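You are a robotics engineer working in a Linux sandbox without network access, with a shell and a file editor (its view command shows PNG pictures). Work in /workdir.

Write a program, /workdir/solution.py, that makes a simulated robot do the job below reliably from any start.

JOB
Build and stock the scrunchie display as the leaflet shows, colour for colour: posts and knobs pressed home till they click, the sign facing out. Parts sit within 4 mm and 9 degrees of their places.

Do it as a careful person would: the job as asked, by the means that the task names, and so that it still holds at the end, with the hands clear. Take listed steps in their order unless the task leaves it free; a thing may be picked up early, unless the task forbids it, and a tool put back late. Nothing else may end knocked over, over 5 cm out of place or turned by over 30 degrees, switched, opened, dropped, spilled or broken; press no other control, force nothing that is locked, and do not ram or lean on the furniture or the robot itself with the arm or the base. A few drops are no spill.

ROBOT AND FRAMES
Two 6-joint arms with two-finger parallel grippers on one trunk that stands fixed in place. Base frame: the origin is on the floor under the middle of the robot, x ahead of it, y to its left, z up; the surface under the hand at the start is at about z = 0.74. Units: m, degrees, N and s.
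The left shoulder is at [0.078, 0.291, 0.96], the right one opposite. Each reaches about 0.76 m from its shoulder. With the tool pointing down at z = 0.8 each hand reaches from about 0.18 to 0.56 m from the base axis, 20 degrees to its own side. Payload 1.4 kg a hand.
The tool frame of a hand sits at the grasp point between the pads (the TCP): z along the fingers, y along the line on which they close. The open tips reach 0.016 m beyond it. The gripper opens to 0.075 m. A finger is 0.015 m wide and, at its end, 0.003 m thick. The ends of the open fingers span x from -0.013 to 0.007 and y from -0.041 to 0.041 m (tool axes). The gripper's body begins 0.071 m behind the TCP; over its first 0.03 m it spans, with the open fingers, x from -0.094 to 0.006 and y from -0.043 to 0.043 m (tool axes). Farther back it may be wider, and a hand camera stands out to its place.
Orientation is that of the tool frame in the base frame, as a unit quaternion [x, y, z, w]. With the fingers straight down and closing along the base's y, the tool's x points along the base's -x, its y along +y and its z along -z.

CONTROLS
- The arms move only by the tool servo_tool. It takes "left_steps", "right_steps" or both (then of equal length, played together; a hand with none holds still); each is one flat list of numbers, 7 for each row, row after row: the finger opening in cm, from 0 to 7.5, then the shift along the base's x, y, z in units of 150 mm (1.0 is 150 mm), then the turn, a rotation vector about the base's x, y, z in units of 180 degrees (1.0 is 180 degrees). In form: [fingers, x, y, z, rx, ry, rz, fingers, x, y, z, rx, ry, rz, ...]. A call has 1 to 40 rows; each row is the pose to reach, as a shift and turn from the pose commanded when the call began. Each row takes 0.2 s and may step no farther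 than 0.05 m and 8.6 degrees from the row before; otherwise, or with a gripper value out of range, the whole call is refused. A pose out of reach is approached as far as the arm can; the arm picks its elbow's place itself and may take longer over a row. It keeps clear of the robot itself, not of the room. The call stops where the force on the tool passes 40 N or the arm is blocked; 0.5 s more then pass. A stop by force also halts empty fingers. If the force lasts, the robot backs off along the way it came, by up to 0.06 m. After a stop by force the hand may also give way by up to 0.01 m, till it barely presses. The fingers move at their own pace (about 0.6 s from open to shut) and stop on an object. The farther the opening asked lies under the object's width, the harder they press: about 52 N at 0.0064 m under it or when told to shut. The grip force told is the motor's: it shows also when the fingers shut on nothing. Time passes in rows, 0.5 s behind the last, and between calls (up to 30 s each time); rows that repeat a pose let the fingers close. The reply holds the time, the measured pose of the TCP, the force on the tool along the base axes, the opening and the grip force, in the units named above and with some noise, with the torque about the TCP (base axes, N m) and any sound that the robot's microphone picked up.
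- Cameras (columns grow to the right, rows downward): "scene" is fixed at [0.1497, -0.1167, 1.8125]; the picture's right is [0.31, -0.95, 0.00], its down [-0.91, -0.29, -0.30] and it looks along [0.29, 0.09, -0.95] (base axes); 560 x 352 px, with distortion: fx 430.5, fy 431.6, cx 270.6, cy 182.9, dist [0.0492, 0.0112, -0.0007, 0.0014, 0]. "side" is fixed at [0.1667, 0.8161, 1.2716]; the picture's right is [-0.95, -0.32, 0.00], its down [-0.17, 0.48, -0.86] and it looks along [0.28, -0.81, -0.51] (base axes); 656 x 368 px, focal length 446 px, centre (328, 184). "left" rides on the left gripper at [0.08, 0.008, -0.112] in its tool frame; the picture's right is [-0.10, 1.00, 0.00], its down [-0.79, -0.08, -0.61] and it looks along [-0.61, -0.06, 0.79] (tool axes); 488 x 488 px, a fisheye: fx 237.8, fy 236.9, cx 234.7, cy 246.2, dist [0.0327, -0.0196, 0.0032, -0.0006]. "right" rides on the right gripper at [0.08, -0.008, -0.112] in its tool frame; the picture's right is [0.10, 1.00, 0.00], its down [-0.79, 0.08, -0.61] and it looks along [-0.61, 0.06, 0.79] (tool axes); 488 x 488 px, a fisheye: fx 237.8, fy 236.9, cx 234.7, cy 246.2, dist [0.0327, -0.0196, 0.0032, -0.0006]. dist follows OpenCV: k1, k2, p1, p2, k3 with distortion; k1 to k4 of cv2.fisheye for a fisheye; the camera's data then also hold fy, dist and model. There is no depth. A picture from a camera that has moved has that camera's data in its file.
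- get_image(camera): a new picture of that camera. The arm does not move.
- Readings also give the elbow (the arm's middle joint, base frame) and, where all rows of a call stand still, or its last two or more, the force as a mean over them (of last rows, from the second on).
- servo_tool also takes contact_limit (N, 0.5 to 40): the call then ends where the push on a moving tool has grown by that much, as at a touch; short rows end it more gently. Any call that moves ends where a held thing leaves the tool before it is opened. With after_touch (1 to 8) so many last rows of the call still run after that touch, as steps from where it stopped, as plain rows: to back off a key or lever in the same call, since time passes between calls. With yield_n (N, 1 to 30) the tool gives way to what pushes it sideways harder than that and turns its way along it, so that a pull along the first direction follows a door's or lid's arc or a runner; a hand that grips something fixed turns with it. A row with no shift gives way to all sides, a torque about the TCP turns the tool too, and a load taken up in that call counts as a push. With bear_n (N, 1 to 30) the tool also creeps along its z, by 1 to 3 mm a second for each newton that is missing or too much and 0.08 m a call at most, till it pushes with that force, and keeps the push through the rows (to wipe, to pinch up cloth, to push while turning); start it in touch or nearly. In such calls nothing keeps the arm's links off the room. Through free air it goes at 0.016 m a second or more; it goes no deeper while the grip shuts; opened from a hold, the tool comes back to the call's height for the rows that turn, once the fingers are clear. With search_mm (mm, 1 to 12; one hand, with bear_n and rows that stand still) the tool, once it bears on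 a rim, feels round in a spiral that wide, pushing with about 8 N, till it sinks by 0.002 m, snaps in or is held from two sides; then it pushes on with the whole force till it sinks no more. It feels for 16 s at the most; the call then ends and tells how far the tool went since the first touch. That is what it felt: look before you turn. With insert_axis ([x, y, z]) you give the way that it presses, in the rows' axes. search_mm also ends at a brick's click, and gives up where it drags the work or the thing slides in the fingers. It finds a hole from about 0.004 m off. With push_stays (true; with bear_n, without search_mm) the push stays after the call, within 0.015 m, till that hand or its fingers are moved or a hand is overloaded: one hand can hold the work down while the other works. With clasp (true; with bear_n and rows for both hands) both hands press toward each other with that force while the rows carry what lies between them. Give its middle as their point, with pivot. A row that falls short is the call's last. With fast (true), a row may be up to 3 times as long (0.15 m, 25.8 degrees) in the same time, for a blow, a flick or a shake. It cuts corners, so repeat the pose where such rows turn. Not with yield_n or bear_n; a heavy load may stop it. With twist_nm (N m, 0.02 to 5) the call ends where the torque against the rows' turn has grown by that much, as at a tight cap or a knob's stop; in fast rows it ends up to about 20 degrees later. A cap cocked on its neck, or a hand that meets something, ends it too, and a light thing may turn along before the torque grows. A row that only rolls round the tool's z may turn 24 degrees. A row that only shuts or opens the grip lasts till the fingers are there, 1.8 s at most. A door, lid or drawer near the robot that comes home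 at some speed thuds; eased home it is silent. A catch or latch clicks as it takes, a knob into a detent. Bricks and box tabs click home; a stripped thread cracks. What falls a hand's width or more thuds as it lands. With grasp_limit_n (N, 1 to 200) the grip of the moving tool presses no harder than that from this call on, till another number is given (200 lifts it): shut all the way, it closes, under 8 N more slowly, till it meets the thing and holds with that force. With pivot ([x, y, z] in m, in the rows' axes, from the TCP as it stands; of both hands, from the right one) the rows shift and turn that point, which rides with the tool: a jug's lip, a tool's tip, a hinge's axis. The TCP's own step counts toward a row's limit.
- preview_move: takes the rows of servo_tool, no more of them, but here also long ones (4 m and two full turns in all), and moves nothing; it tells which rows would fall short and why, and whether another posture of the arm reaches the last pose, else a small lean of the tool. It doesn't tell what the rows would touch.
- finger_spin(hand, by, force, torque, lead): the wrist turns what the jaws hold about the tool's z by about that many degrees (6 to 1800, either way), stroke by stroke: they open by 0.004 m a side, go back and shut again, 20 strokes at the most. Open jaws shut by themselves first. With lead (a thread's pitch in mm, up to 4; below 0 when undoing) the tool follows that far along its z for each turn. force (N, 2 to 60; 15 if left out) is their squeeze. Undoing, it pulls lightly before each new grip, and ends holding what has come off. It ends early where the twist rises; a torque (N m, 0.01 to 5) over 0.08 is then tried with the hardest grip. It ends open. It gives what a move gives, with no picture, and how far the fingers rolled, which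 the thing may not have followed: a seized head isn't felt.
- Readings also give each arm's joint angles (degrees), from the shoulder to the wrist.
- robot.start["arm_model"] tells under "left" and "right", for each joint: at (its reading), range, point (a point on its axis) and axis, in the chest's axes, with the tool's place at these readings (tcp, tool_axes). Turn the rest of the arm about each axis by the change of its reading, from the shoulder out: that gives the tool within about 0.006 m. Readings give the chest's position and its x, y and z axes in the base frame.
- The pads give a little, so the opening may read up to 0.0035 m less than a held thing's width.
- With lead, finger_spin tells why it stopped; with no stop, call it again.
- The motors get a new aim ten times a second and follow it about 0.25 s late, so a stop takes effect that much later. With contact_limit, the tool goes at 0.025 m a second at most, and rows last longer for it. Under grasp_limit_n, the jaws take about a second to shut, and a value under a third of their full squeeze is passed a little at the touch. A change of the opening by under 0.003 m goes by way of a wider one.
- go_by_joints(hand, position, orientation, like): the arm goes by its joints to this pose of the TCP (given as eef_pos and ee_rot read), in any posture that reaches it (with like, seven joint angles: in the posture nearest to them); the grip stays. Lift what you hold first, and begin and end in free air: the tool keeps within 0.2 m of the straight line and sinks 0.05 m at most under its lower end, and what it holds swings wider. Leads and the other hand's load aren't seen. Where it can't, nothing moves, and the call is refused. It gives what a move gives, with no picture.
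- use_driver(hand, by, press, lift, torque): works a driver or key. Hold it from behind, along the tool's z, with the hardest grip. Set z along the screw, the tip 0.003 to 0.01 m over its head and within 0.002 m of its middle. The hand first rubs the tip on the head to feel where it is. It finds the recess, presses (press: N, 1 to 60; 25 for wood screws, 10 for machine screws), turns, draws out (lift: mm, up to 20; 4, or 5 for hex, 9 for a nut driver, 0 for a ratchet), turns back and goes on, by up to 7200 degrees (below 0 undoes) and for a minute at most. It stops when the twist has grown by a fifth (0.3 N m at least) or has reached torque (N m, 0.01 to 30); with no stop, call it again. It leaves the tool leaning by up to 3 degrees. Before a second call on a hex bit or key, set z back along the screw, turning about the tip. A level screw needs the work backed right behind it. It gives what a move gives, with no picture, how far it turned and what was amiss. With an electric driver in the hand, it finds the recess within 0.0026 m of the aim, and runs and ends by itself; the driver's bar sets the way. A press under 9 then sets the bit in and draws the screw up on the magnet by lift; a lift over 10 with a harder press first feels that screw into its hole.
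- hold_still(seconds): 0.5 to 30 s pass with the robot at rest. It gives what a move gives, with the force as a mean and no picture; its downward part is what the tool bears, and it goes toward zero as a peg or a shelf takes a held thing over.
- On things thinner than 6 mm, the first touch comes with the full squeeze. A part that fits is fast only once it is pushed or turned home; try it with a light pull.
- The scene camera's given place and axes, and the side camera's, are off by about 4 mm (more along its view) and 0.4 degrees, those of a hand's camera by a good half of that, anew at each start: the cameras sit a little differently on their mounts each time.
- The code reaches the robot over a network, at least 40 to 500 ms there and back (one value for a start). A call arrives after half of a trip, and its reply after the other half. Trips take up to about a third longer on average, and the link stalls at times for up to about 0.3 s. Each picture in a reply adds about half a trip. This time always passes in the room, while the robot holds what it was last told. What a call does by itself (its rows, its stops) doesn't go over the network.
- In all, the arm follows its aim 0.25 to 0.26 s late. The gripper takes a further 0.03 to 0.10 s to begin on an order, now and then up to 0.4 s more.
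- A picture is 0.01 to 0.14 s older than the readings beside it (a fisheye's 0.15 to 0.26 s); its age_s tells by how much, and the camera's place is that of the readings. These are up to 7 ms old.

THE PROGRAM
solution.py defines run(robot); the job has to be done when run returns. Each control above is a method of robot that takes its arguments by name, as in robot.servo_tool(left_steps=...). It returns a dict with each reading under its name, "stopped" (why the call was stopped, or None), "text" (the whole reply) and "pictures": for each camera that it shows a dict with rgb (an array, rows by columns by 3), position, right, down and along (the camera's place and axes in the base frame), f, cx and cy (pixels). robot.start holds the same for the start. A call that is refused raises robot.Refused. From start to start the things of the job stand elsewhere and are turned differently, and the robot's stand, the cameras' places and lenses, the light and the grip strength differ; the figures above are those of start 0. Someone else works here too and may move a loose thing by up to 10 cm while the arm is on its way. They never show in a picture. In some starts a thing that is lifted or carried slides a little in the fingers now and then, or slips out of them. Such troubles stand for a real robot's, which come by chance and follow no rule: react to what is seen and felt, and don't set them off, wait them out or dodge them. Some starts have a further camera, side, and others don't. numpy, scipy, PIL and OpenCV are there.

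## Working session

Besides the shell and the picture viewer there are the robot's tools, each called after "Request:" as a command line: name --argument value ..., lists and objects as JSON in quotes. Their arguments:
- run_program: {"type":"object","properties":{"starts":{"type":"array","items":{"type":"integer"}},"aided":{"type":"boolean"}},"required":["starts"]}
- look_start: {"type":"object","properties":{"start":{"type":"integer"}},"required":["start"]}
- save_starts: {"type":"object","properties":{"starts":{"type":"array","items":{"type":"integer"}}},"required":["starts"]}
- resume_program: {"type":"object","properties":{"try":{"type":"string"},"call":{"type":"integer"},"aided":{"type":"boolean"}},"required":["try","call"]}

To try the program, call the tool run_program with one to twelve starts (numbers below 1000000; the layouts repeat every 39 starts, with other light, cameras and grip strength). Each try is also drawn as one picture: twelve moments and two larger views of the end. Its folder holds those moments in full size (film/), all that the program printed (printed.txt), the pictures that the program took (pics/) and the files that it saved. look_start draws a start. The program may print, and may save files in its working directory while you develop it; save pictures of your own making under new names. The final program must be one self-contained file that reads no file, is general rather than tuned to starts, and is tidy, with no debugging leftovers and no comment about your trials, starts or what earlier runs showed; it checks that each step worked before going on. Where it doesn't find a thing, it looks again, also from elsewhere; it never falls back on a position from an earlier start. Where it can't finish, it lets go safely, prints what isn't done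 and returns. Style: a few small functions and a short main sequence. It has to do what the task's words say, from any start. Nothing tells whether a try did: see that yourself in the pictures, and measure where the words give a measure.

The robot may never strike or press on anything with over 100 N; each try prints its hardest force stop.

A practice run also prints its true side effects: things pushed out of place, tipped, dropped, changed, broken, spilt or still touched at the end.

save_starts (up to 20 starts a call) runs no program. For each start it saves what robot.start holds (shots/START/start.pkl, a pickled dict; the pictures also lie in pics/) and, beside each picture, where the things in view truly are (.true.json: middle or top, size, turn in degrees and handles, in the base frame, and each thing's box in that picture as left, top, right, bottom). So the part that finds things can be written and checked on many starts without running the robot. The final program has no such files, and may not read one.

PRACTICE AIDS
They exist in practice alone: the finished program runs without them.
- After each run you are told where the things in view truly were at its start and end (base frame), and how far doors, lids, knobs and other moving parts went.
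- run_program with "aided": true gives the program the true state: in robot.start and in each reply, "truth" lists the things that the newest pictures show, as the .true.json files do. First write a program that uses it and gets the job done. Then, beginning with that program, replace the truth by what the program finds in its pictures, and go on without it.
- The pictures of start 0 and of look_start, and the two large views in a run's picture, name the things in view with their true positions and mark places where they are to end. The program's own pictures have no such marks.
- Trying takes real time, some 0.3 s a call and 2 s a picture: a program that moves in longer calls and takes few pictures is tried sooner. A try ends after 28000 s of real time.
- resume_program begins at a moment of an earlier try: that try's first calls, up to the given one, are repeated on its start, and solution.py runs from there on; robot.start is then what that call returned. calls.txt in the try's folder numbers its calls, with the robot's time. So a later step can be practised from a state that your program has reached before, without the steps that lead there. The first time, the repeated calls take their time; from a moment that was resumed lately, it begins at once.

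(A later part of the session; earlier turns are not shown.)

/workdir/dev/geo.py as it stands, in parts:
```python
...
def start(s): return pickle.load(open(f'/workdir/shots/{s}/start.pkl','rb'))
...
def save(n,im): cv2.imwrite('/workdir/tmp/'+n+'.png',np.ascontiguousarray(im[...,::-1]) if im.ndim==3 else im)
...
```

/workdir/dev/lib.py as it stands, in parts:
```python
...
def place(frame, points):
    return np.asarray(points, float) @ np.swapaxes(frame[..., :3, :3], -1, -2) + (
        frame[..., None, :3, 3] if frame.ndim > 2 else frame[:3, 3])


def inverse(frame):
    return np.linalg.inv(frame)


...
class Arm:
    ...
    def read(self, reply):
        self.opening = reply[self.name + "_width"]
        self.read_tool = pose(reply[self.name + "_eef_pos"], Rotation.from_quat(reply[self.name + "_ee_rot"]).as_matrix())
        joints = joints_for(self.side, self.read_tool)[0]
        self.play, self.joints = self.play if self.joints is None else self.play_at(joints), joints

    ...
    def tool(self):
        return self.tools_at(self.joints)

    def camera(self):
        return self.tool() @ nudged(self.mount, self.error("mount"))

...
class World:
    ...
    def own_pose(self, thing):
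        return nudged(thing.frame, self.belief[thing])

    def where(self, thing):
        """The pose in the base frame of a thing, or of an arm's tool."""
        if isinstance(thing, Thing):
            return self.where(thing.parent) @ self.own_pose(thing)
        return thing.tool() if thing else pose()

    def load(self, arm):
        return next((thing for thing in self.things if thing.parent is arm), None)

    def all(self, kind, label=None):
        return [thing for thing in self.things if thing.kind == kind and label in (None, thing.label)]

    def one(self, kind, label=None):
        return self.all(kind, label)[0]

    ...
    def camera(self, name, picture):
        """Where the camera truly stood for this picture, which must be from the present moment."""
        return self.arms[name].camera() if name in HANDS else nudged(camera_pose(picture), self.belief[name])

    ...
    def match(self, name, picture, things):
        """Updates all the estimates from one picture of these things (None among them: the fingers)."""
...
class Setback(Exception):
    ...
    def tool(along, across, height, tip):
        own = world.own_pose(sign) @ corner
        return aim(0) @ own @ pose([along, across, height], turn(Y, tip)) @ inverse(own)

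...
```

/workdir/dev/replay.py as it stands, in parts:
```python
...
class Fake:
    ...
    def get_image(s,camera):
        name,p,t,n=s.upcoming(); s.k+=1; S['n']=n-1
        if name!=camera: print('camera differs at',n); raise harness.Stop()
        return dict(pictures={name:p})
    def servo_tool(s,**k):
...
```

View /workdir/tmp/a.png

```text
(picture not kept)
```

```bash
cd /workdir; cat src/d1_plan.py; sed -n 1,30p src/d2_find.py; sed -n 62,106p src/d2_find.py; sed -n 134,160p src/d2_find.py
```

```text
# ---------------------------------------------------------------- room to move

def finger_balls():
    """Balls (x, y, z, radius) that fill one finger; y counts from its pad."""
    level, far, thick = np.array([[-0.062, -0.09, 0.027], [-0.048, -0.07, 0.02], [-0.03, -0.046, 0.013],
                                  [-0.014, -0.03, 0.0064], [0, -0.018, 0.004], [0.016, -0.005, 0.003]]).T
    balls = [(-0.003, 0.0015, 0.0145, 0.0015)]
    for z in (0.0108, 0.005, -0.001, -0.008, -0.017, -0.028, -0.042, -0.06):
        r, back = np.interp(z, level, thick) / 2, np.interp(z, level, far)
        count = 1 + int(np.ceil((0.007 - back - 2 * r) / max(1.6 * r, 0.009)))
        balls += [(x, r, z, r) for x in np.linspace(0.007 - r, back + r, count)]
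    return np.array(balls)


FINGER_BALLS = finger_balls()
BODY_BALLS = np.array([(x, y, -0.083, 0.013) for x in np.linspace(-0.083, -0.005, 6) for y in np.linspace(-0.032, 0.032, 5)]
                      + [(-0.044, 0, -0.125, 0.05), (-0.044, 0, -0.166, 0.05), (-0.09, 0, -0.166, 0.045),
                         (0.02, 0, -0.125, 0.02), (0.05, 0, -0.128, 0.02), (0.088, 0, -0.123, 0.024)])
LINE_OF_SIGHT = np.linspace([0.08, 0, -0.112], [0.04, 0, 0.04], 12)
LEAFLET_HALF = np.array([0.03, 0.215, 0.16])
LEAFLET_ON_MAT = pose([0.085, 0, 0.006], turn(Y, 30)) @ pose(LEAFLET_HALF * [1, 0, 1])
RACK_ON_MAT = pose([0.025, 0.039, 0.016], turn(Z, -90))
RACK_SEATS, SIGN_BY_RACK = (-0.06, 0, 0.06), pose([0.165, 0, 0.016])


def solids(world, moved=None):
    """All that is in the way once the thing moved has left its place, each with the gap that the hand must keep from it."""
    mat = world.where(world.one("mat"))
    found = [(pose([0, 0, TABLE_Z - 0.1]), [2, 2, 0.1], False, 0), (mat @ LEAFLET_ON_MAT, LEAFLET_HALF, False, 0.012)]
    return found + [(*thing.solid(world.where(thing)),
                     0 if thing.kind in ("mat", "plinth") or thing.fitted and thing.kind == "ring" else 0.003)
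                    for thing in world.things if not thing.held and thing is not moved]


def distance_to(points, frame, half, is_round):
    local = abs(place(inverse(frame), points))
    if is_round:
        local[..., 0], local[..., 1] = np.hypot(local[..., 0], local[..., 1]), 0
    return np.linalg.norm(np.maximum(local - half, 0), axis=-1)


def load_balls(world, thing):
    """Balls that stand for a held thing, in the tool's frame."""
    frame, half, is_round = thing.solid(world.own_pose(thing))
    r = half.min()
    grid = np.stack(np.meshgrid(*[np.linspace(r - h, h - r, int(np.ceil((h - r) / 0.006)) + 1) for h in half]), -1)
    grid = grid[np.hypot(grid[..., 0], grid[..., 1]) <= (half[0] - r + 1e-4 if is_round else 1)]
    return np.c_[place(frame, grid), np.full(len(grid), r)]


def gaps(world, arm, joints, opening, load=None, moved=None):
    """For a stack of joint angles: by how much the arm keeps more than the needed gap from each solid."""
    finger = FINGER_BALLS + [0, opening / 2, 0, 0]
    balls = np.vstack([finger, finger * [1, -1, 1, 1], BODY_BALLS] + ([load_balls(world, load)] if load else []))
    tools, (read, links, _) = arm.tools_at(joints), forward(arm.side, joints)
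    forearm = np.stack([links[:, 3] + share * (links[:, 2] - links[:, 3]) for share in (0, 0.2, 0.4, 0.6)], 1)
    points, radii = np.hstack([place(tools, balls[:, :3]), forearm]), np.r_[balls[:, 3], [0.045] * 4]
    room = [(distance_to(points, *shape) - radii).min(1) - gap for *shape, gap in solids(world, moved)]
    hand, sight = np.hstack([place(tools, balls[:, :3]), place(read, balls[:, :3])]), place(tools, LINE_OF_SIGHT)
    room += [(distance_to(hand, *STAND) - np.tile(balls[:, 3], 2)).min(1) - 0.004,
             np.maximum(distance_to(sight, *STAND).min(1) - 0.008, -0.0005)]
    return np.stack(room, 1)


def stroke_cost(world, arm, tools, rise, opening, moved=None):
    """How awkward it is to come straight down to each of these tool poses from rise above (inf: impossible)."""
    heights = np.linspace(0, rise, 2 + int(rise / 0.03))
    joints, spare = arm.joints_for(pose(heights[:, None, None] * Z) @ tools.reshape(-1, 4, 4))
    spare = spare.min(0)
    cost, able = np.full(len(spare), np.inf), spare > 0.5
    if able.any():
        room, spare = np.min([gaps(world, arm, level[able], opening, moved=moved) for level in joints], 0), spare[able]
        cost[able] = (3 * np.sum(np.maximum(1 - room / 0.015, 0) ** 2, 1) + 3 * np.maximum(1 - spare / 15, 0) ** 2
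                      + np.sum(((joints[0, able, 4:] - [90, 0]) / [40, 165]) ** 2, 1) + 10 * np.maximum(3 - spare, 0)
                      + np.where(room.min(1) > -0.003, 10000 * np.maximum(-room.min(1), 0), np.inf))
    return cost.reshape(tools.shape[:-2])


# ---------------------------------------------------------------- choosing a grasp

PAD = np.array([-0.001, 0, 0.008])
SPINS = pose(rotation=turn(Z, np.arange(0, 360, 10)))
OPENING = {"ring": 0.073, "knob": 0.048, "post": 0.04, "sign": 0.03}
WIDTH = {"ring": 0.053, "knob": 0.026, "post": 0.0145, "sign": 0.0045}
SQUEEZE = {"ring": 8, "knob": 200, "post": 200, "sign": 10}
NOSE = {"post": TENON, "ring": RING_HALF, "knob": KNOB_HALF, "sign": SIGN_HALF[2]}
HOVER, SIGN_TIP = 0.05, 7
# The tips at which a fallen knob rests, and by how much it is turned back from each: onto its side, or so nearly
# upright that it falls the rest of the way. Its pose is counted as if that turn stood it up.
TURN_BACK = {98: 80, 135: 40, 180: 82}


def tip_of(thing, frame):
    """By how many degrees a fallen knob is to be turned back; 0 for anything else."""
    return np.degrees(np.arccos(frame[2, 2])) if thing.kind == "knob" and frame[2, 2] < 0.85 else 0


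def grasps(thing):
    """Ways to hold a part: poses of the tool in the part's frame, and how awkward each is."""
    if thing.kind == "sign":
        ways = [(pose([x, 0, 0.013], tool_rotation(side, tilt)), abs(x) * 20 + ((tilt - 25) / 50) ** 2)
                for x, side, tilt in product((-0.028, -0.016, -0.005, 0.005, 0.016, 0.028), (0, 180), range(-30, 61, 10))]
    elif thing.kind == "post":
        ways = [(pose(height * Z, tool_rotation(0, tilt)) @ pose([0.004, 0, 0.008]), ((tilt - 35) / 30) ** 2 + 30 * height)
                for height, tilt in product((0.03, 0.04, 0.055, 0.07), (5, 20, 35, 45))
                if height < POST_LENGTH[thing.label] - TENON - PEG]
    else:
        tilts = (-15, 0, 15, 30, 42) + (-85, -70, -55, -40, -30, 55, 70, 85) * (thing.kind == "knob")
        ways = [(pose(rotation=tool_rotation(0, tilt)), min(((tilt - 15) / 22) ** 2, 3)) for tilt in tilts]
    return np.array([way @ pose(-PAD) for way, _ in ways]), np.array([cost for _, cost in ways])


def pick_turns(thing, start):
    """How the hand may be turned against a grasp when taking a part at start, and how awkward each turn is. The round
    parts allow any spin, a lying knob may be taken a little askew, and the sign lets itself be tipped in its holder."""
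    if thing.kind == "sign":
        in_holder = thing.parent and start[2, 3] > MAT_Z + SIGN_HALF[2] + 0.001
        angles, top = np.arange(-25, 26, 5) if in_holder else np.zeros(1), pose(SIGN_HALF * Z)
        return top @ pose(rotation=turn(X, angles)) @ inverse(top), (angles / 7) ** 2
    angles = np.arange(-36, 37, 12) if tip_of(thing, start) else np.zeros(1)
    turns = pose(rotation=turn(start[2, :3], angles))[:, None] @ SPINS
    return turns.reshape(-1, 4, 4), np.repeat((angles / 10) ** 2, len(SPINS))


def pick_costs(world, thing, start):
    """The cost of taking a part at start, for each arm, turn and hold. What has just been tried in vain costs more."""
    (holds, awkward), (turns, strain) = grasps(thing), pick_turns(thing, start)
    picks = start @ turns[:, None] @ holds
    slanting = 8 * abs(picks[..., 2, 1]) * (thing.kind != "sign")
    stale = sum(3 * ramp(np.linalg.norm((picks - tool) * [1, 1, 1, 25], axis=(2, 3)), 0.9, 0.3)
                for tool in world.grasps_tried)
    return np.array([stroke_cost(world, arm, picks, HOVER, OPENING[thing.kind]) + 0.7 * parked(arm)
                     for arm in world.arms.values()]) + strain[:, None] + awkward + slanting + stale


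def low_corner(holds):
    """The sign goes into its slot with the lower corner first that is nearer to the fingers.
    For each hold: a frame at that corner, whose x points off the sign's end."""
    ends = np.sign(place(holds, [PAD])[..., 0, 0])
    return pose(rotation=turn(Z, 90 - 90 * ends)) @ pose(SIGN_HALF * [1, 0, -1])


def put_options(world, arm, thing, goal, rise, holds):
    """Tool poses (option, hold) from which a part gets to its goal, and their costs.
    A ring on a post may be let go a little above its seat, where the hand has no room to follow it."""
    turns = SPINS[:1] if thing.kind == "sign" else SPINS
    early = (0, 0.01, 0.02) if thing.kind == "ring" and rise > 0.04 else (0,)
    tools = [shifted(goal, height * Z) @ turns[:, None] @ holds for height in early]
    costs = [stroke_cost(world, arm, level, rise - height, WIDTH[thing.kind] + 0.01, thing) + 250 * height
             for level, height in zip(tools, early)]
    if thing.kind == "sign" and rise > 0.03:
        corner = low_corner(holds)
        tipped = goal @ corner @ pose(0.003 * Z, turn(Y, SIGN_TIP)) @ inverse(corner) @ holds
        costs = np.maximum(costs[0], stroke_cost(world, arm, tipped, 0.012, WIDTH["sign"], thing))
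    return np.vstack(tools), np.vstack(costs)


def put_costs(world, thing, goal, rise):
    """The cost of lowering a part by rise to its goal, for each arm and hold."""
    holds = grasps(thing)[0]
    return np.array([put_options(world, arm, thing, goal, rise, holds)[1].min(0, keepdims=True)
                     for arm in world.arms.values()])


def free_spots(world, thing, near):
    """Places on the mat where a part could be set down, the roomiest and nearest first."""
    mat, radius = world.where(world.one("mat")), thing.solid(pose())[1][0]
    grid = lattice(np.arange(-0.245, 0.04, 0.02), np.arange(-0.31, 0.32, 0.02), [MAT_HALF[2] + NOSE[thing.kind]])
    spots, chosen = place(mat, grid).reshape(-1, 3), []
    room = np.min([distance_to(spots, *shape) for *shape, _ in solids(world)[1:] if shape[1] is not MAT_HALF], 0) - radius
    for k in np.argsort(np.linalg.norm(spots - near, axis=1) - 4 * np.minimum(room, 0.045)):
        if room[k] > 0.015 and all(np.linalg.norm(spots[k] - other) > 0.07 for other in chosen):
            chosen.append(spots[k])
    return chosen[:10]


def ways_to_rest(thing, frame):
    """The rotations in which a part that has this pose could be set down without being turned over."""
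    if thing.kind == "sign" or tip_of(thing, frame):
        return turn(Z, np.arange(0, 360, 30)) @ turn(Y, tip_of(thing, frame))
    return [np.eye(3)]


Move = namedtuple("Move", "cost thing arm turn hold goal")


def cheapest_move(world, thing, goal, costs):
    arm, spin, hold = np.unravel_index(costs.argmin(), costs.shape)
    return Move(costs.min(), thing, list(world.arms.values())[arm], pick_turns(thing, world.where(thing))[0][spin],
                grasps(thing)[0][hold], goal)


def plan_move(world, parts, goal, rise):
    """The best move that takes one of these parts to the goal or, where that is awkward, to a stop on the way there."""
    putting = put_costs(world, parts[0], goal, rise)
    picking = {part: pick_costs(world, part, world.where(part)) for part in parts}
    moves = [cheapest_move(world, part, goal, picking[part] + putting) for part in parts]
    for part in [part for part in parts if part.kind != "post"]:
        for spot in free_spots(world, part, goal[:3, 3] * [0, 1, 1] + 0.35 * X):
            if min(move.cost for move in moves) < max(16, picking[part].min() + 11) or picking[part].min() == np.inf:
                break
            for stop in (pose(spot, rotation) for rotation in ways_to_rest(part, world.where(part))):
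                costs = picking[part] + put_costs(world, part, stop, 0.025) + 4
                if np.isfinite(costs.min()):
                    moves.append(cheapest_move(world, part, stop, costs + np.min(pick_costs(world, part, stop) + putting)))
    return min(moves, key=lambda move: move.cost)


def parking(arm):
    return pose([0.2, 0.5 * arm.side, 0.98], tool_rotation(45 * arm.side, 10))


def parked(arm):
    return apart(arm.tool(), parking(arm)) < 0.06


# ---------------------------------------------------------------- finding things

# Colours as warmth, greenness and brightness (logarithms), counted from the mat's colour in the same picture.
TINT = np.array([[1, 0, -1], [-0.5, 1, -0.5], [1 / 3, 1 / 3, 1 / 3]], np.float32)
RING_TINTS = {"pink": (0.36, -0.24, -0.25), "gold": (1.05, 0.24, -0.48), "green": (0.32, 0.1, -0.75),
              "cream": (0.21, -0.01, -0.08), "teal": (-1.0, 0.4, -0.6), "red": (1.1, -0.7, -0.9)}
WALNUT, WALNUT_SHEEN, PALE_WOOD = (0.48, -0.075, -0.8), (0.3, -0.08, -0.42), (0.44, 0.02, -0.1)
CELL = 0.002


def ramp(values, low, high):
    return np.float32(np.clip((values - low) / (high - low), 0, 1))


def tints_of(picture):
    return np.log(picture["rgb"].astype(np.float32) + 12) @ TINT.T


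def unlike(tints, tint, shade=0.3):
    """Distance between colours; about 1 is the spread of one material under changing light."""
    tint = np.float32(tint)
    return np.linalg.norm((tints - tint) / (np.float32([0.1, 0.04, shade]) + 0.15 * abs(tint)), axis=-1)


def lattice(*axes):
    return np.stack(np.meshgrid(*axes, indexing="ij"), -1).squeeze()



    def around(self, image, radius, count=16):
        """For every cell, the values on a circle round it."""
        return np.stack([cv2.warpAffine(image, np.float32([[1, 0, -y], [0, 1, -x]]), image.shape[1::-1])
                         for x, y, _ in spokes(count) * radius / CELL])

    def peaks(self, score, least, radius):
        """The scores and cells, best first, where the score peaks and a thing of this radius is in full view."""
        whole = cv2.erode(self.shows, np.ones((int(1.6 * radius / CELL) | 1,) * 2)) * self.on_table
        score = cv2.GaussianBlur(score, (0, 0), 1.0)
        top = (score > least) & (whole > 0) & (score >= cv2.dilate(score, np.ones((int(2 * radius / CELL) | 1,) * 2)))
        return sorted(((score[cell], cell) for cell in zip(*np.nonzero(top))), reverse=True)

    def best_pose(self, score, patches, yaws):
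        """Where, and how well, a pattern of weighted rectangles (centre, half sizes, weight) fits a score."""
        reach = max(np.linalg.norm(np.abs(centre) + half) for centre, half, _ in patches) // CELL + 1
        cells, fits = lattice(*[np.arange(-reach, reach + 1) * CELL] * 2), []
        for yaw in yaws:
            masks = [np.all(abs(cells @ turn(Z, yaw)[:2, :2] - centre) < half, -1) for centre, half, _ in patches]
            kernel = np.float32(sum(patch[2] * mask / mask.sum() for patch, mask in zip(patches, masks)))
            fit = cv2.filter2D((score - 0.5) * self.shows, -1, kernel, borderType=cv2.BORDER_CONSTANT)
            fits.append((fit.max(), pose(self.points.reshape(-1, 3)[fit.argmax()], turn(Z, yaw))))
        return max(fits, key=lambda entry: entry[0])


def block_pattern(half, rim):
    """A rectangle against the band round it; a perfect fit scores 1."""
    inner, outer = np.prod(half[:2]), np.prod(half[:2] + rim)
    return [((0, 0), half[:2], 1 + inner / (outer - inner)), ((0, 0), half[:2] + rim, -outer / (outer - inner))]


def find_mat(view):
    """The mat lies along the table's near edge: wood beside it, and none on it or beyond that edge."""
    near, side = MAT_HALF[:2]
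    patches = [(RACK_ON_MAT[:2, 3], RACK_HALF[1::-1], 0.6)]
    for way in (1, -1):
        patches += [((0.12 - near, way * (side + 0.015)), (0.13, 0.015), 0.5),
                    ((0.12 - near, way * (side - 0.015)), (0.13, 0.015), -0.5),
                    ((0.02 - near, way * (side + 0.04)), (0.03, 0.04), 0.25),
                    ((-0.04 - near, way * (side + 0.04)), (0.03, 0.04), -0.25),
                    (RACK_ON_MAT[:2, 3] + [0.028 * way, 0], (0.01, RACK_HALF[0]), -0.3)]
    wood = ramp(view.tints[..., 0], 0.18, 0.32) * ramp(view.tints[..., 2], -0.7, -0.4)
    return view.best_pose(wood, patches, np.arange(-6, 6.1, 1.5))


def find_knobs(view):
    """Knobs: small round patches of dark wood that stand out from the ground on every side."""
    soft = cv2.GaussianBlur(view.tints, (0, 0), 1.0)
    inside = view.around(soft, 0.007).mean(0)
    outside = view.around(soft, 0.02)
    rim = np.sort(outside[..., 2] - inside[..., 2] + abs(outside[..., 0] - inside[..., 0]), 0)[1:6].mean(0)
    wood = np.maximum(view.likeness(WALNUT), ramp(view.tints[..., 2], -0.9, -1.3) * ramp(view.tints[..., 1], 0.05, -0.03))
    score = ramp(rim, 0.1, 0.7) * view.around(wood, 0.0095).mean(0)
    score *= ramp(view.around(view.bare, 0.022).mean(0), 0.3, 0.7)
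    return [(sure, view.points[cell], "knob", None) for sure, cell in view.peaks(score, 0.27, KNOB_R)]


def find_clutter(view):
    """Poses and half sizes of the larger things that stand on the table beside the mat."""
    other = np.uint8((view.bare < 0.5) & (view.shows > 0) & view.on_table & ~view.on_mat)
    other = cv2.morphologyEx(cv2.morphologyEx(other, cv2.MORPH_CLOSE, np.ones((5, 5))), cv2.MORPH_OPEN, np.ones((29, 29)))
    boxes = [cv2.minAreaRect(shape) for shape in cv2.findContours(other, cv2.RETR_EXTERNAL, cv2.CHAIN_APPROX_SIMPLE)[0]]
    return [(pose(view.points[round(row), round(column)] * [1, 1, 0] + TABLE_Z * Z, turn(Z, -angle)),
             np.array([long * CELL / 2, wide * CELL / 2, 0.025])) for (column, row), (wide, long), angle in boxes]
```

```bash
cd /workdir/dev; export OMP_NUM_THREADS=1; sed -n 160,182p ../runs/053_start261/calls.txt; ls ../runs/053_start261/film; cat ../runs/053_start261/pics/189_left.json | head -c 900
```

```text
160 276.6 s servo_tool
161 278.3 s servo_tool
162 279.5 s servo_tool
163 280.6 s servo_tool
164 283.0 s servo_tool
165 288.2 s servo_tool
166 289.3 s hold_still
167 289.3 s get_image
168 298.0 s servo_tool
169 299.1 s hold_still
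170 299.1 s get_image
171 300.9 s servo_tool
172 301.9 s hold_still
173 302.0 s get_image
174 304.6 s servo_tool
175 305.8 s servo_tool
176 307.0 s servo_tool
177 309.8 s servo_tool
178 312.0 s servo_tool
179 313.0 s hold_still
180 313.1 s get_image
181 317.6 s servo_tool
182 318.6 s hold_still
00_0s.png
01_53s.png
02_82s.png
03_139s.png
04_199s.png
05_305s.png
06_421s.png
07_536s.png
08_596s.png
09_692s.png
10_759s.png
11_837s.png
{"position": [0.2598, 0.1253, 0.9282], "right": [0.2861, 0.954, 0.0891], "down": [0.2263, -0.1576, 0.9612], "along": [0.9311, -0.2549, -0.261], "f": 237.8, "cx": 234.7, "cy": 246.2, "fy": 236.9, "dist": [0.0327, -0.0196, 0.0032, -0.0006], "model": "fisheye", "age_s": 0.194}
```

Request:
save_starts --starts '[261]'

```text
shots/261: start.pkl, pics/000_scene.true.json, pics/000_right.true.json, pics/000_left.true.json, pics/000_side.true.json
```

```bash
cd /workdir/dev; export OMP_NUM_THREADS=1; timeout 550 python replay.py 053_start261 1; tail -28 ../runs/053_start261/trace.txt | cut -c1-200; ls ../runs/053_start261/ov | tail -5; sed -n 140,170p ../runs/053_start261/calls.txt | tr '\n' ';'
python - <<'E'
from geo import *
ims=[cv2.resize(cv2.imread(f'/workdir/runs/053_start261/pics/{n}_left.png')[120:340,130:350][::-1,::-1,::-1],(600,600),interpolation=cv2.INTER_CUBIC) for n in ('183','186','189')]
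save('a',np.hstack(ims))
E
```

```text
camera differs at 199
calls 198 real 37
162     left [-0.5 -0.7  0.8][-0.1  0.1 -0.1] mat 0.77/0.1  pli 0.83/0.6  rac 0.86/0.5 
162     left  rin 0.75/0.8 [-0.1 -0.   0. ][-0.  0.  0.] 
162     left  rin 0.75/0.8 [-0.1 -0.2 -0.7][0.6 1.1 0. ] 
164 DIVERGE 165 [-0.6  0.2  9.9][0.9 0.1 0.6]
165     left [-0.3 -0.9  1. ][-0.   0.1 -0.1] mat 0.60/0.1  pli 0.76/0.5  rac 0.86/0.6 
165     left  rin 0.78/0.5 [-0.   0.2 -0.3][ 0.1 -0.1 -0. ] 
165     left  rin 0.83/0.5 [-0.  -0.2 -1.8][0.5 0.8 0. ] 
167 DIVERGE 169 [ -1.6   0.4 -12.3][-0.3  0.2  0.1]
169     left [-0.4 -0.2  0.3][-0.   0.2  0. ] mat 0.74/0.1  pli 0.84/0.7  rac 0.83/0.9 
169     left  rin 0.78/0.9 [-0.7  0.3 -0.3][ 0.1  0.  -0. ] 
169 plan_move ring green at [0.447 0.475 0.75 ] cost 6.6 left tilt 30 direct
173     left [-0.   0.1 -0.9][0.  0.2 0.1] mat 0.54/0.2  pli 0.00/0.0  rac 0.00/0.0 
173     left  rin 0.79/1.0 [ 0.8 -0.6 -0.3][0. 0. 0.] 
173 sightings ['green 0.48 0.427,0.473']
176     left [ 0.  -0.5 -1. ][0.  0.3 0.1] mat 0.63/0.1  pli 0.00/0.0  rac 0.00/0.0 
176     left  rin 0.74/1.0 [ 2.2 -3.9 -0.1][0. 0. 0.] 
178   servo left {'grasp_limit_n': 8} stopped  heard None w 0.053 F 0 []
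183     left [-0.1  0.2 -0.3][0.  0.1 0.1] mat 0.43/0.2  pli 0.00/0.0  rac 0.00/0.0 
183     left  rin 0.72/0.8 [ 0.2 -0.3 -0.7][-0.1  0.3  0. ] 
183     left  rin 0.78/0.9 [ 0.3 -0.2 -1.9][-2.9  5.6 -0. ] 
184 DIVERGE 186 [-0.4 -1.7 -4.2][-3.5 -8.4 20. ]
186     left [-0.4 -0.1  0.2][-0.1 -0.   0. ] mat 0.66/0.3  pli 0.74/0.7  rac 0.84/0.6 
186     left  rin 0.79/0.8 [ 0.2 -0.1 -0.5][0.2 0.2 0. ] 
186     left  rin 0.81/0.9 [ 0.2 -0.2 -1.1][ 1.1  3.7 -0. ] 
187 DIVERGE 189 [ 1.6 -2.4 -5.3][-3.1 -8.1 20.1]
189     left [-0.8 -0.5  0.3][-0.1 -0.   0. ] mat 0.70/0.3  pli 0.71/0.7  rac 0.83/0.6 
189     left  rin 0.83/0.9 [ 0.3 -0.  -0.4][0.2 0.3 0. ] 
189     left  rin 0.84/0.9 [ 0.3 -0.1 -0.8][ 1.1  4.2 -0. ] 
173_left.jpg
176_left.jpg
183_left.jpg
186_left.jpg
189_left.jpg
140 244.4 s get_image;141 249.8 s servo_tool;142 250.9 s hold_still;143 250.9 s get_image;144 252.7 s servo_tool;145 253.8 s hold_still;146 253.8 s get_image;147 256.7 s servo_tool;148 257.8 s servo_tool;149 260.0 s servo_tool;150 262.1 s servo_tool;151 263.2 s hold_still;152 263.2 s get_image;153 268.0 s servo_tool;154 269.1 s hold_still;155 269.1 s get_image;156 270.8 s servo_tool;157 271.9 s hold_still;158 271.9 s get_image;159 273.5 s servo_tool;160 276.6 s servo_tool;161 278.3 s servo_tool;162 279.5 s servo_tool;163 280.6 s servo_tool;164 283.0 s servo_tool;165 288.2 s servo_tool;166 289.3 s hold_still;167 289.3 s get_image;168 298.0 s servo_tool;169 299.1 s hold_still;170 299.1 s get_image;
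```

View /workdir/tmp/a.png

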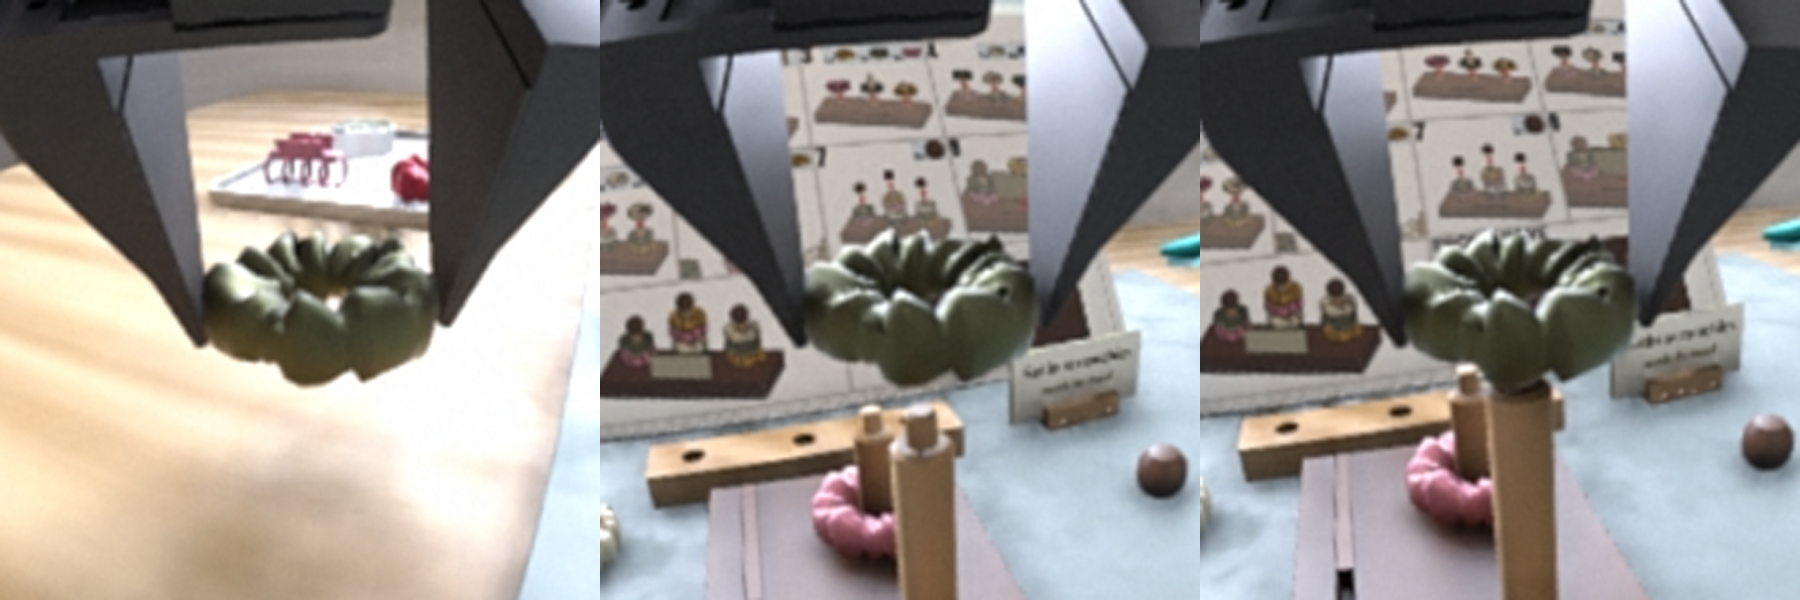

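```bash
cd /workdir; cat > solution.py <<'E'
import numpy as np
def run(robot):
    def show(tag):
        o=robot.get_image(camera='left')
        for t in o['truth']:
            if 'tall' in t['name'] or 'green' in t['name'] and t['centre'][2]>0.775: print(tag,{k:v for k,v in t.items() if k in('name','centre','tilt','turn','axes','up')})
        return o
    print({k:robot.start[k] for k in robot.start if k.startswith('left_') and 'joint' not in k})
    o=show('start'); print([t for t in o['truth'] if 'green' in t['name']][:1])
    for k in range(5):
        o=robot.servo_tool(left_steps=[0,0,0,-0.04,0,0,0]*2)
        print(k,o['left_eef_pos'],o['left_width'],o['left_ft_force'],o['stopped'],o.get('heard'))
        show(k)
E
```

```text
(no output)
```

Request:
resume_program --try "053_start261" --call 159 --aided true

```text
start 261: the program ran to its end; ended at 279 s after 11 calls; force stops 0; side effects: sample is still touched; picture: runs/055_start261/film.png
truly, at the start (base frame, m): display plinth middle [0.386, 0.106, 0.766], turned 178.0 degrees; pink sample scrunchie middle [0.258, 0.434, 0.757], turned -71.0 degrees; green sample scrunchie middle [0.598, -0.228, 0.762], turned 133.0 degrees; green sample scrunchie middle [0.451, 0.477, 0.75], turned 76.0 degrees; cream sample scrunchie middle [0.288, -0.152, 0.762], turned -6.0 degrees; pink sample scrunchie middle [0.407, 0.285, 0.762], turned 150.0 degrees; gold sample scrunchie middle [0.438, -0.284, 0.762], turned 83.0 degrees; gold sample scrunchie middle [0.519, 0.384, 0.762], turned 83.0 degrees; green sample scrunchie middle [0.348, -0.331, 0.75], turned 100.0 degrees; cream sample scrunchie middle [0.512, 0.229, 0.762], turned 96.0 degrees; name sign middle [0.564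, -0.059, 0.778], turned -89.0 degrees; short post middle [0.562, 0.106, 0.79], turned -89.0 degrees; post knob middle [0.473, -0.058, 0.764], turned -51.0 degrees; tall post middle [0.562, 0.046, 0.81], turned -89.0 degrees; post knob middle [0.276, -0.037, 0.764], turned 74.0 degrees; medium post middle [0.561, 0.166, 0.8], turned -89.0 degrees
truly, at the end (base frame, m): display plinth middle [0.386, 0.106, 0.766], turned 178.0 degrees; pink sample scrunchie middle [0.464, 0.087, 0.79], turned 175.0 degrees; green sample scrunchie middle [0.598, -0.228, 0.762], turned 133.0 degrees; green sample scrunchie middle [0.4, 0.082, 0.869], turned 32.0 degrees; cream sample scrunchie middle [0.288, -0.152, 0.762], turned -6.0 degrees; pink sample scrunchie middle [0.407, 0.285, 0.762], turned 150.0 degrees; gold sample scrunchie middle [0.438, -0.284, 0.762], turned 83.0 degrees; gold sample scrunchie middle [0.519, 0.384, 0.762], turned 83.0 degrees; green sample scrunchie middle [0.348, -0.331, 0.75], turned 100.0 degrees; cream sample scrunchie middle [0.512, 0.229, 0.762], turned 96.0 degrees; name sign middle [0.564, -0.059, 0.778], turned -89.0 degrees; short post middle [0.465, 0.087, 0.798], turned -111.0 degrees; post knob middle [0.473, -0.058, 0.764], turned -51.0 degrees; tall post middle [0.385, 0.09, 0.818], turned -92.0 degrees; post knob middle [0.276, -0.037, 0.764], turned 74.0 degrees; medium post middle [0.305, 0.093, 0.808], turned -123.0 degrees
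{'left_eef_pos': [0.3897, 0.0924, 0.8894], 'left_ee_rot': [0.102, 0.941, -0.025, 0.322], 'left_ft_force': [0.4, -0.3, 0.2], 'left_torque': [0.03, 0.02, 0.02], 'left_width': 0.0535, 'left_finger_force': 7.8, 'left_elbow': [0.109, 0.264, 1.221]}
start {'name': 'green sample scrunchie', 'centre': [0.393, 0.087, 0.885], 'tilt': 8}
start {'name': 'tall post', 'centre': [0.385, 0.09, 0.818], 'tilt': 0}
[{'name': 'green sample scrunchie', 'centre': [0.598, -0.228, 0.762], 'size': [0.055, 0.052, 0.02], 'yaw': 133.0, 'tilt': 0, 'foot_top_z': [0.752, 0.771]}]
0 [0.3928, 0.0902, 0.8898] 0.0535 [-0.3, -1.1, 0.3] None None
0 {'name': 'green sample scrunchie', 'centre': [0.397, 0.085, 0.886], 'tilt': 9}
0 {'name': 'tall post', 'centre': [0.385, 0.09, 0.818], 'tilt': 0}
1 [0.3934, 0.0895, 0.8878] 0.0532 [-0.9, -1.0, 2.0] None None
1 {'name': 'green sample scrunchie', 'centre': [0.397, 0.085, 0.885], 'tilt': 5}
1 {'name': 'tall post', 'centre': [0.385, 0.09, 0.818], 'tilt': 0}
2 [0.3959, 0.0882, 0.8836] 0.0529 [-0.9, 0.6, 2.2] None None
2 {'name': 'green sample scrunchie', 'centre': [0.399, 0.083, 0.881], 'tilt': 11}
2 {'name': 'tall post', 'centre': [0.385, 0.09, 0.818], 'tilt': 0}
3 [0.397, 0.087, 0.879] 0.0529 [0.4, -0.2, 1.6] None None
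3 {'name': 'green sample scrunchie', 'centre': [0.401, 0.082, 0.876], 'tilt': 30}
3 {'name': 'tall post', 'centre': [0.385, 0.09, 0.818], 'tilt': 0}
4 [0.3969, 0.0865, 0.872] 0.0524 [0.2, 0.1, 2.1] None None
4 {'name': 'green sample scrunchie', 'centre': [0.4, 0.082, 0.869], 'tilt': 57}
4 {'name': 'tall post', 'centre': [0.385, 0.09, 0.818], 'tilt': 0}
```

```bash
cd /workdir; cp bak/sol_052.py solution.py
```

```text
(no output)
```

```bash
cd /workdir/dev; export OMP_NUM_THREADS=1; grep -n "RING_\|PEG\|POST_R" ../src/a_geom.py | head; cat > e86.py <<'E'
import geo, pickle, lib, dbg
from lib import *
D='/workdir/runs/053_start261/snap/'
for n in ('173','176','183'):
    w,name,pic,_=pickle.load(open(D+n+'_left.pkl','rb')); arm=w.arms['left']
    ring=w.load(arm) or min(w.all('ring'),key=lambda r:np.linalg.norm(w.where(r)[:3,3]-[0.451,0.477,0.75]))
    print(n,'ring',w.where(ring)[:3,3],'cam',arm.camera()[:3,3],'own',w.own_pose(ring)[:3,3], np.sqrt(np.diag(w.belief.covariance)[w.belief.index[ring]]))
w,name,pic,_=pickle.load(open(D+'189_left.pkl','rb')); arm=w.arms['left']
w.match(name,pic,[None,*map(w.one,('mat','plinth','rack'))]); ring=w.load(arm)
arm.read({'left_eef_pos': [0.3897, 0.0924, 0.8894], 'left_ee_rot': [0.102, 0.941, -0.025, 0.322],'left_width':0.0535})
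print('ring',w.where(ring)[:3,3],'post',w.where(w.one('post','tall'))[:3,3],'own',w.own_pose(ring)[:3,3],'tool',arm.tool()[:3,3],arm.joints)
print('true in tool',place(inverse(arm.tool()),np.array([0.393,0.087,0.885])))
E
python e86.py; cd ../runs; grep -l "rin .* err" */trace.txt | tr '\n' ' '
```

```text
29:POST_R, TENON_R, TENON, PEG_R, PEG = 0.008, 0.0057, 0.018, 0.004, 0.009
30:RING_R, RING_TUBE, RING_HALF = 0.0262, 0.009, 0.0097
33:              "ring": np.array([RING_R, RING_R, RING_HALF]), "knob": np.array([KNOB_R, KNOB_R, KNOB_HALF])}
173 ring [0.4471 0.4751 0.7497] cam [0.3301 0.4171 0.8634] own [0.4471 0.4751 0.7497] [0.005 0.005 0.001 0.    0.    0.   ]
176 ring [0.4379 0.4793 0.7497] cam [0.3214 0.4199 0.8355] own [0.4379 0.4793 0.7497] [0.004 0.004 0.001 0.    0.    0.   ]
183 ring [0.4439 0.4794 0.7857] cam [0.3272 0.4204 0.8489] own [-0.001  0.     0.008] [0.0008 0.0006 0.0008 0.0122 0.0122 0.0122]
ring [0.3867 0.0877 0.8867] post [0.3813 0.0879 0.7799] own [-0.0005 -0.0003  0.0091] tool [0.3809 0.0894 0.8934] [ 36.6997   8.8829 121.2656  15.1    105.5851  19.4227]
true in tool [-0.0043  0.0004  0.0143]
011_start22/trace.txt 011_start6/trace.txt 014_start22/trace.txt 015_start28/trace.txt 015_start7/trace.txt 017_start1/trace.txt 017_start3/trace.txt 017_start4/trace.txt 017_start5/trace.txt 027_start6/trace.txt 029_start25/trace.txt 029_start35/trace.txt 031_start24/trace.txt 031_start25/trace.txt 032_start63/trace.txt 032_start64/trace.txt 
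```

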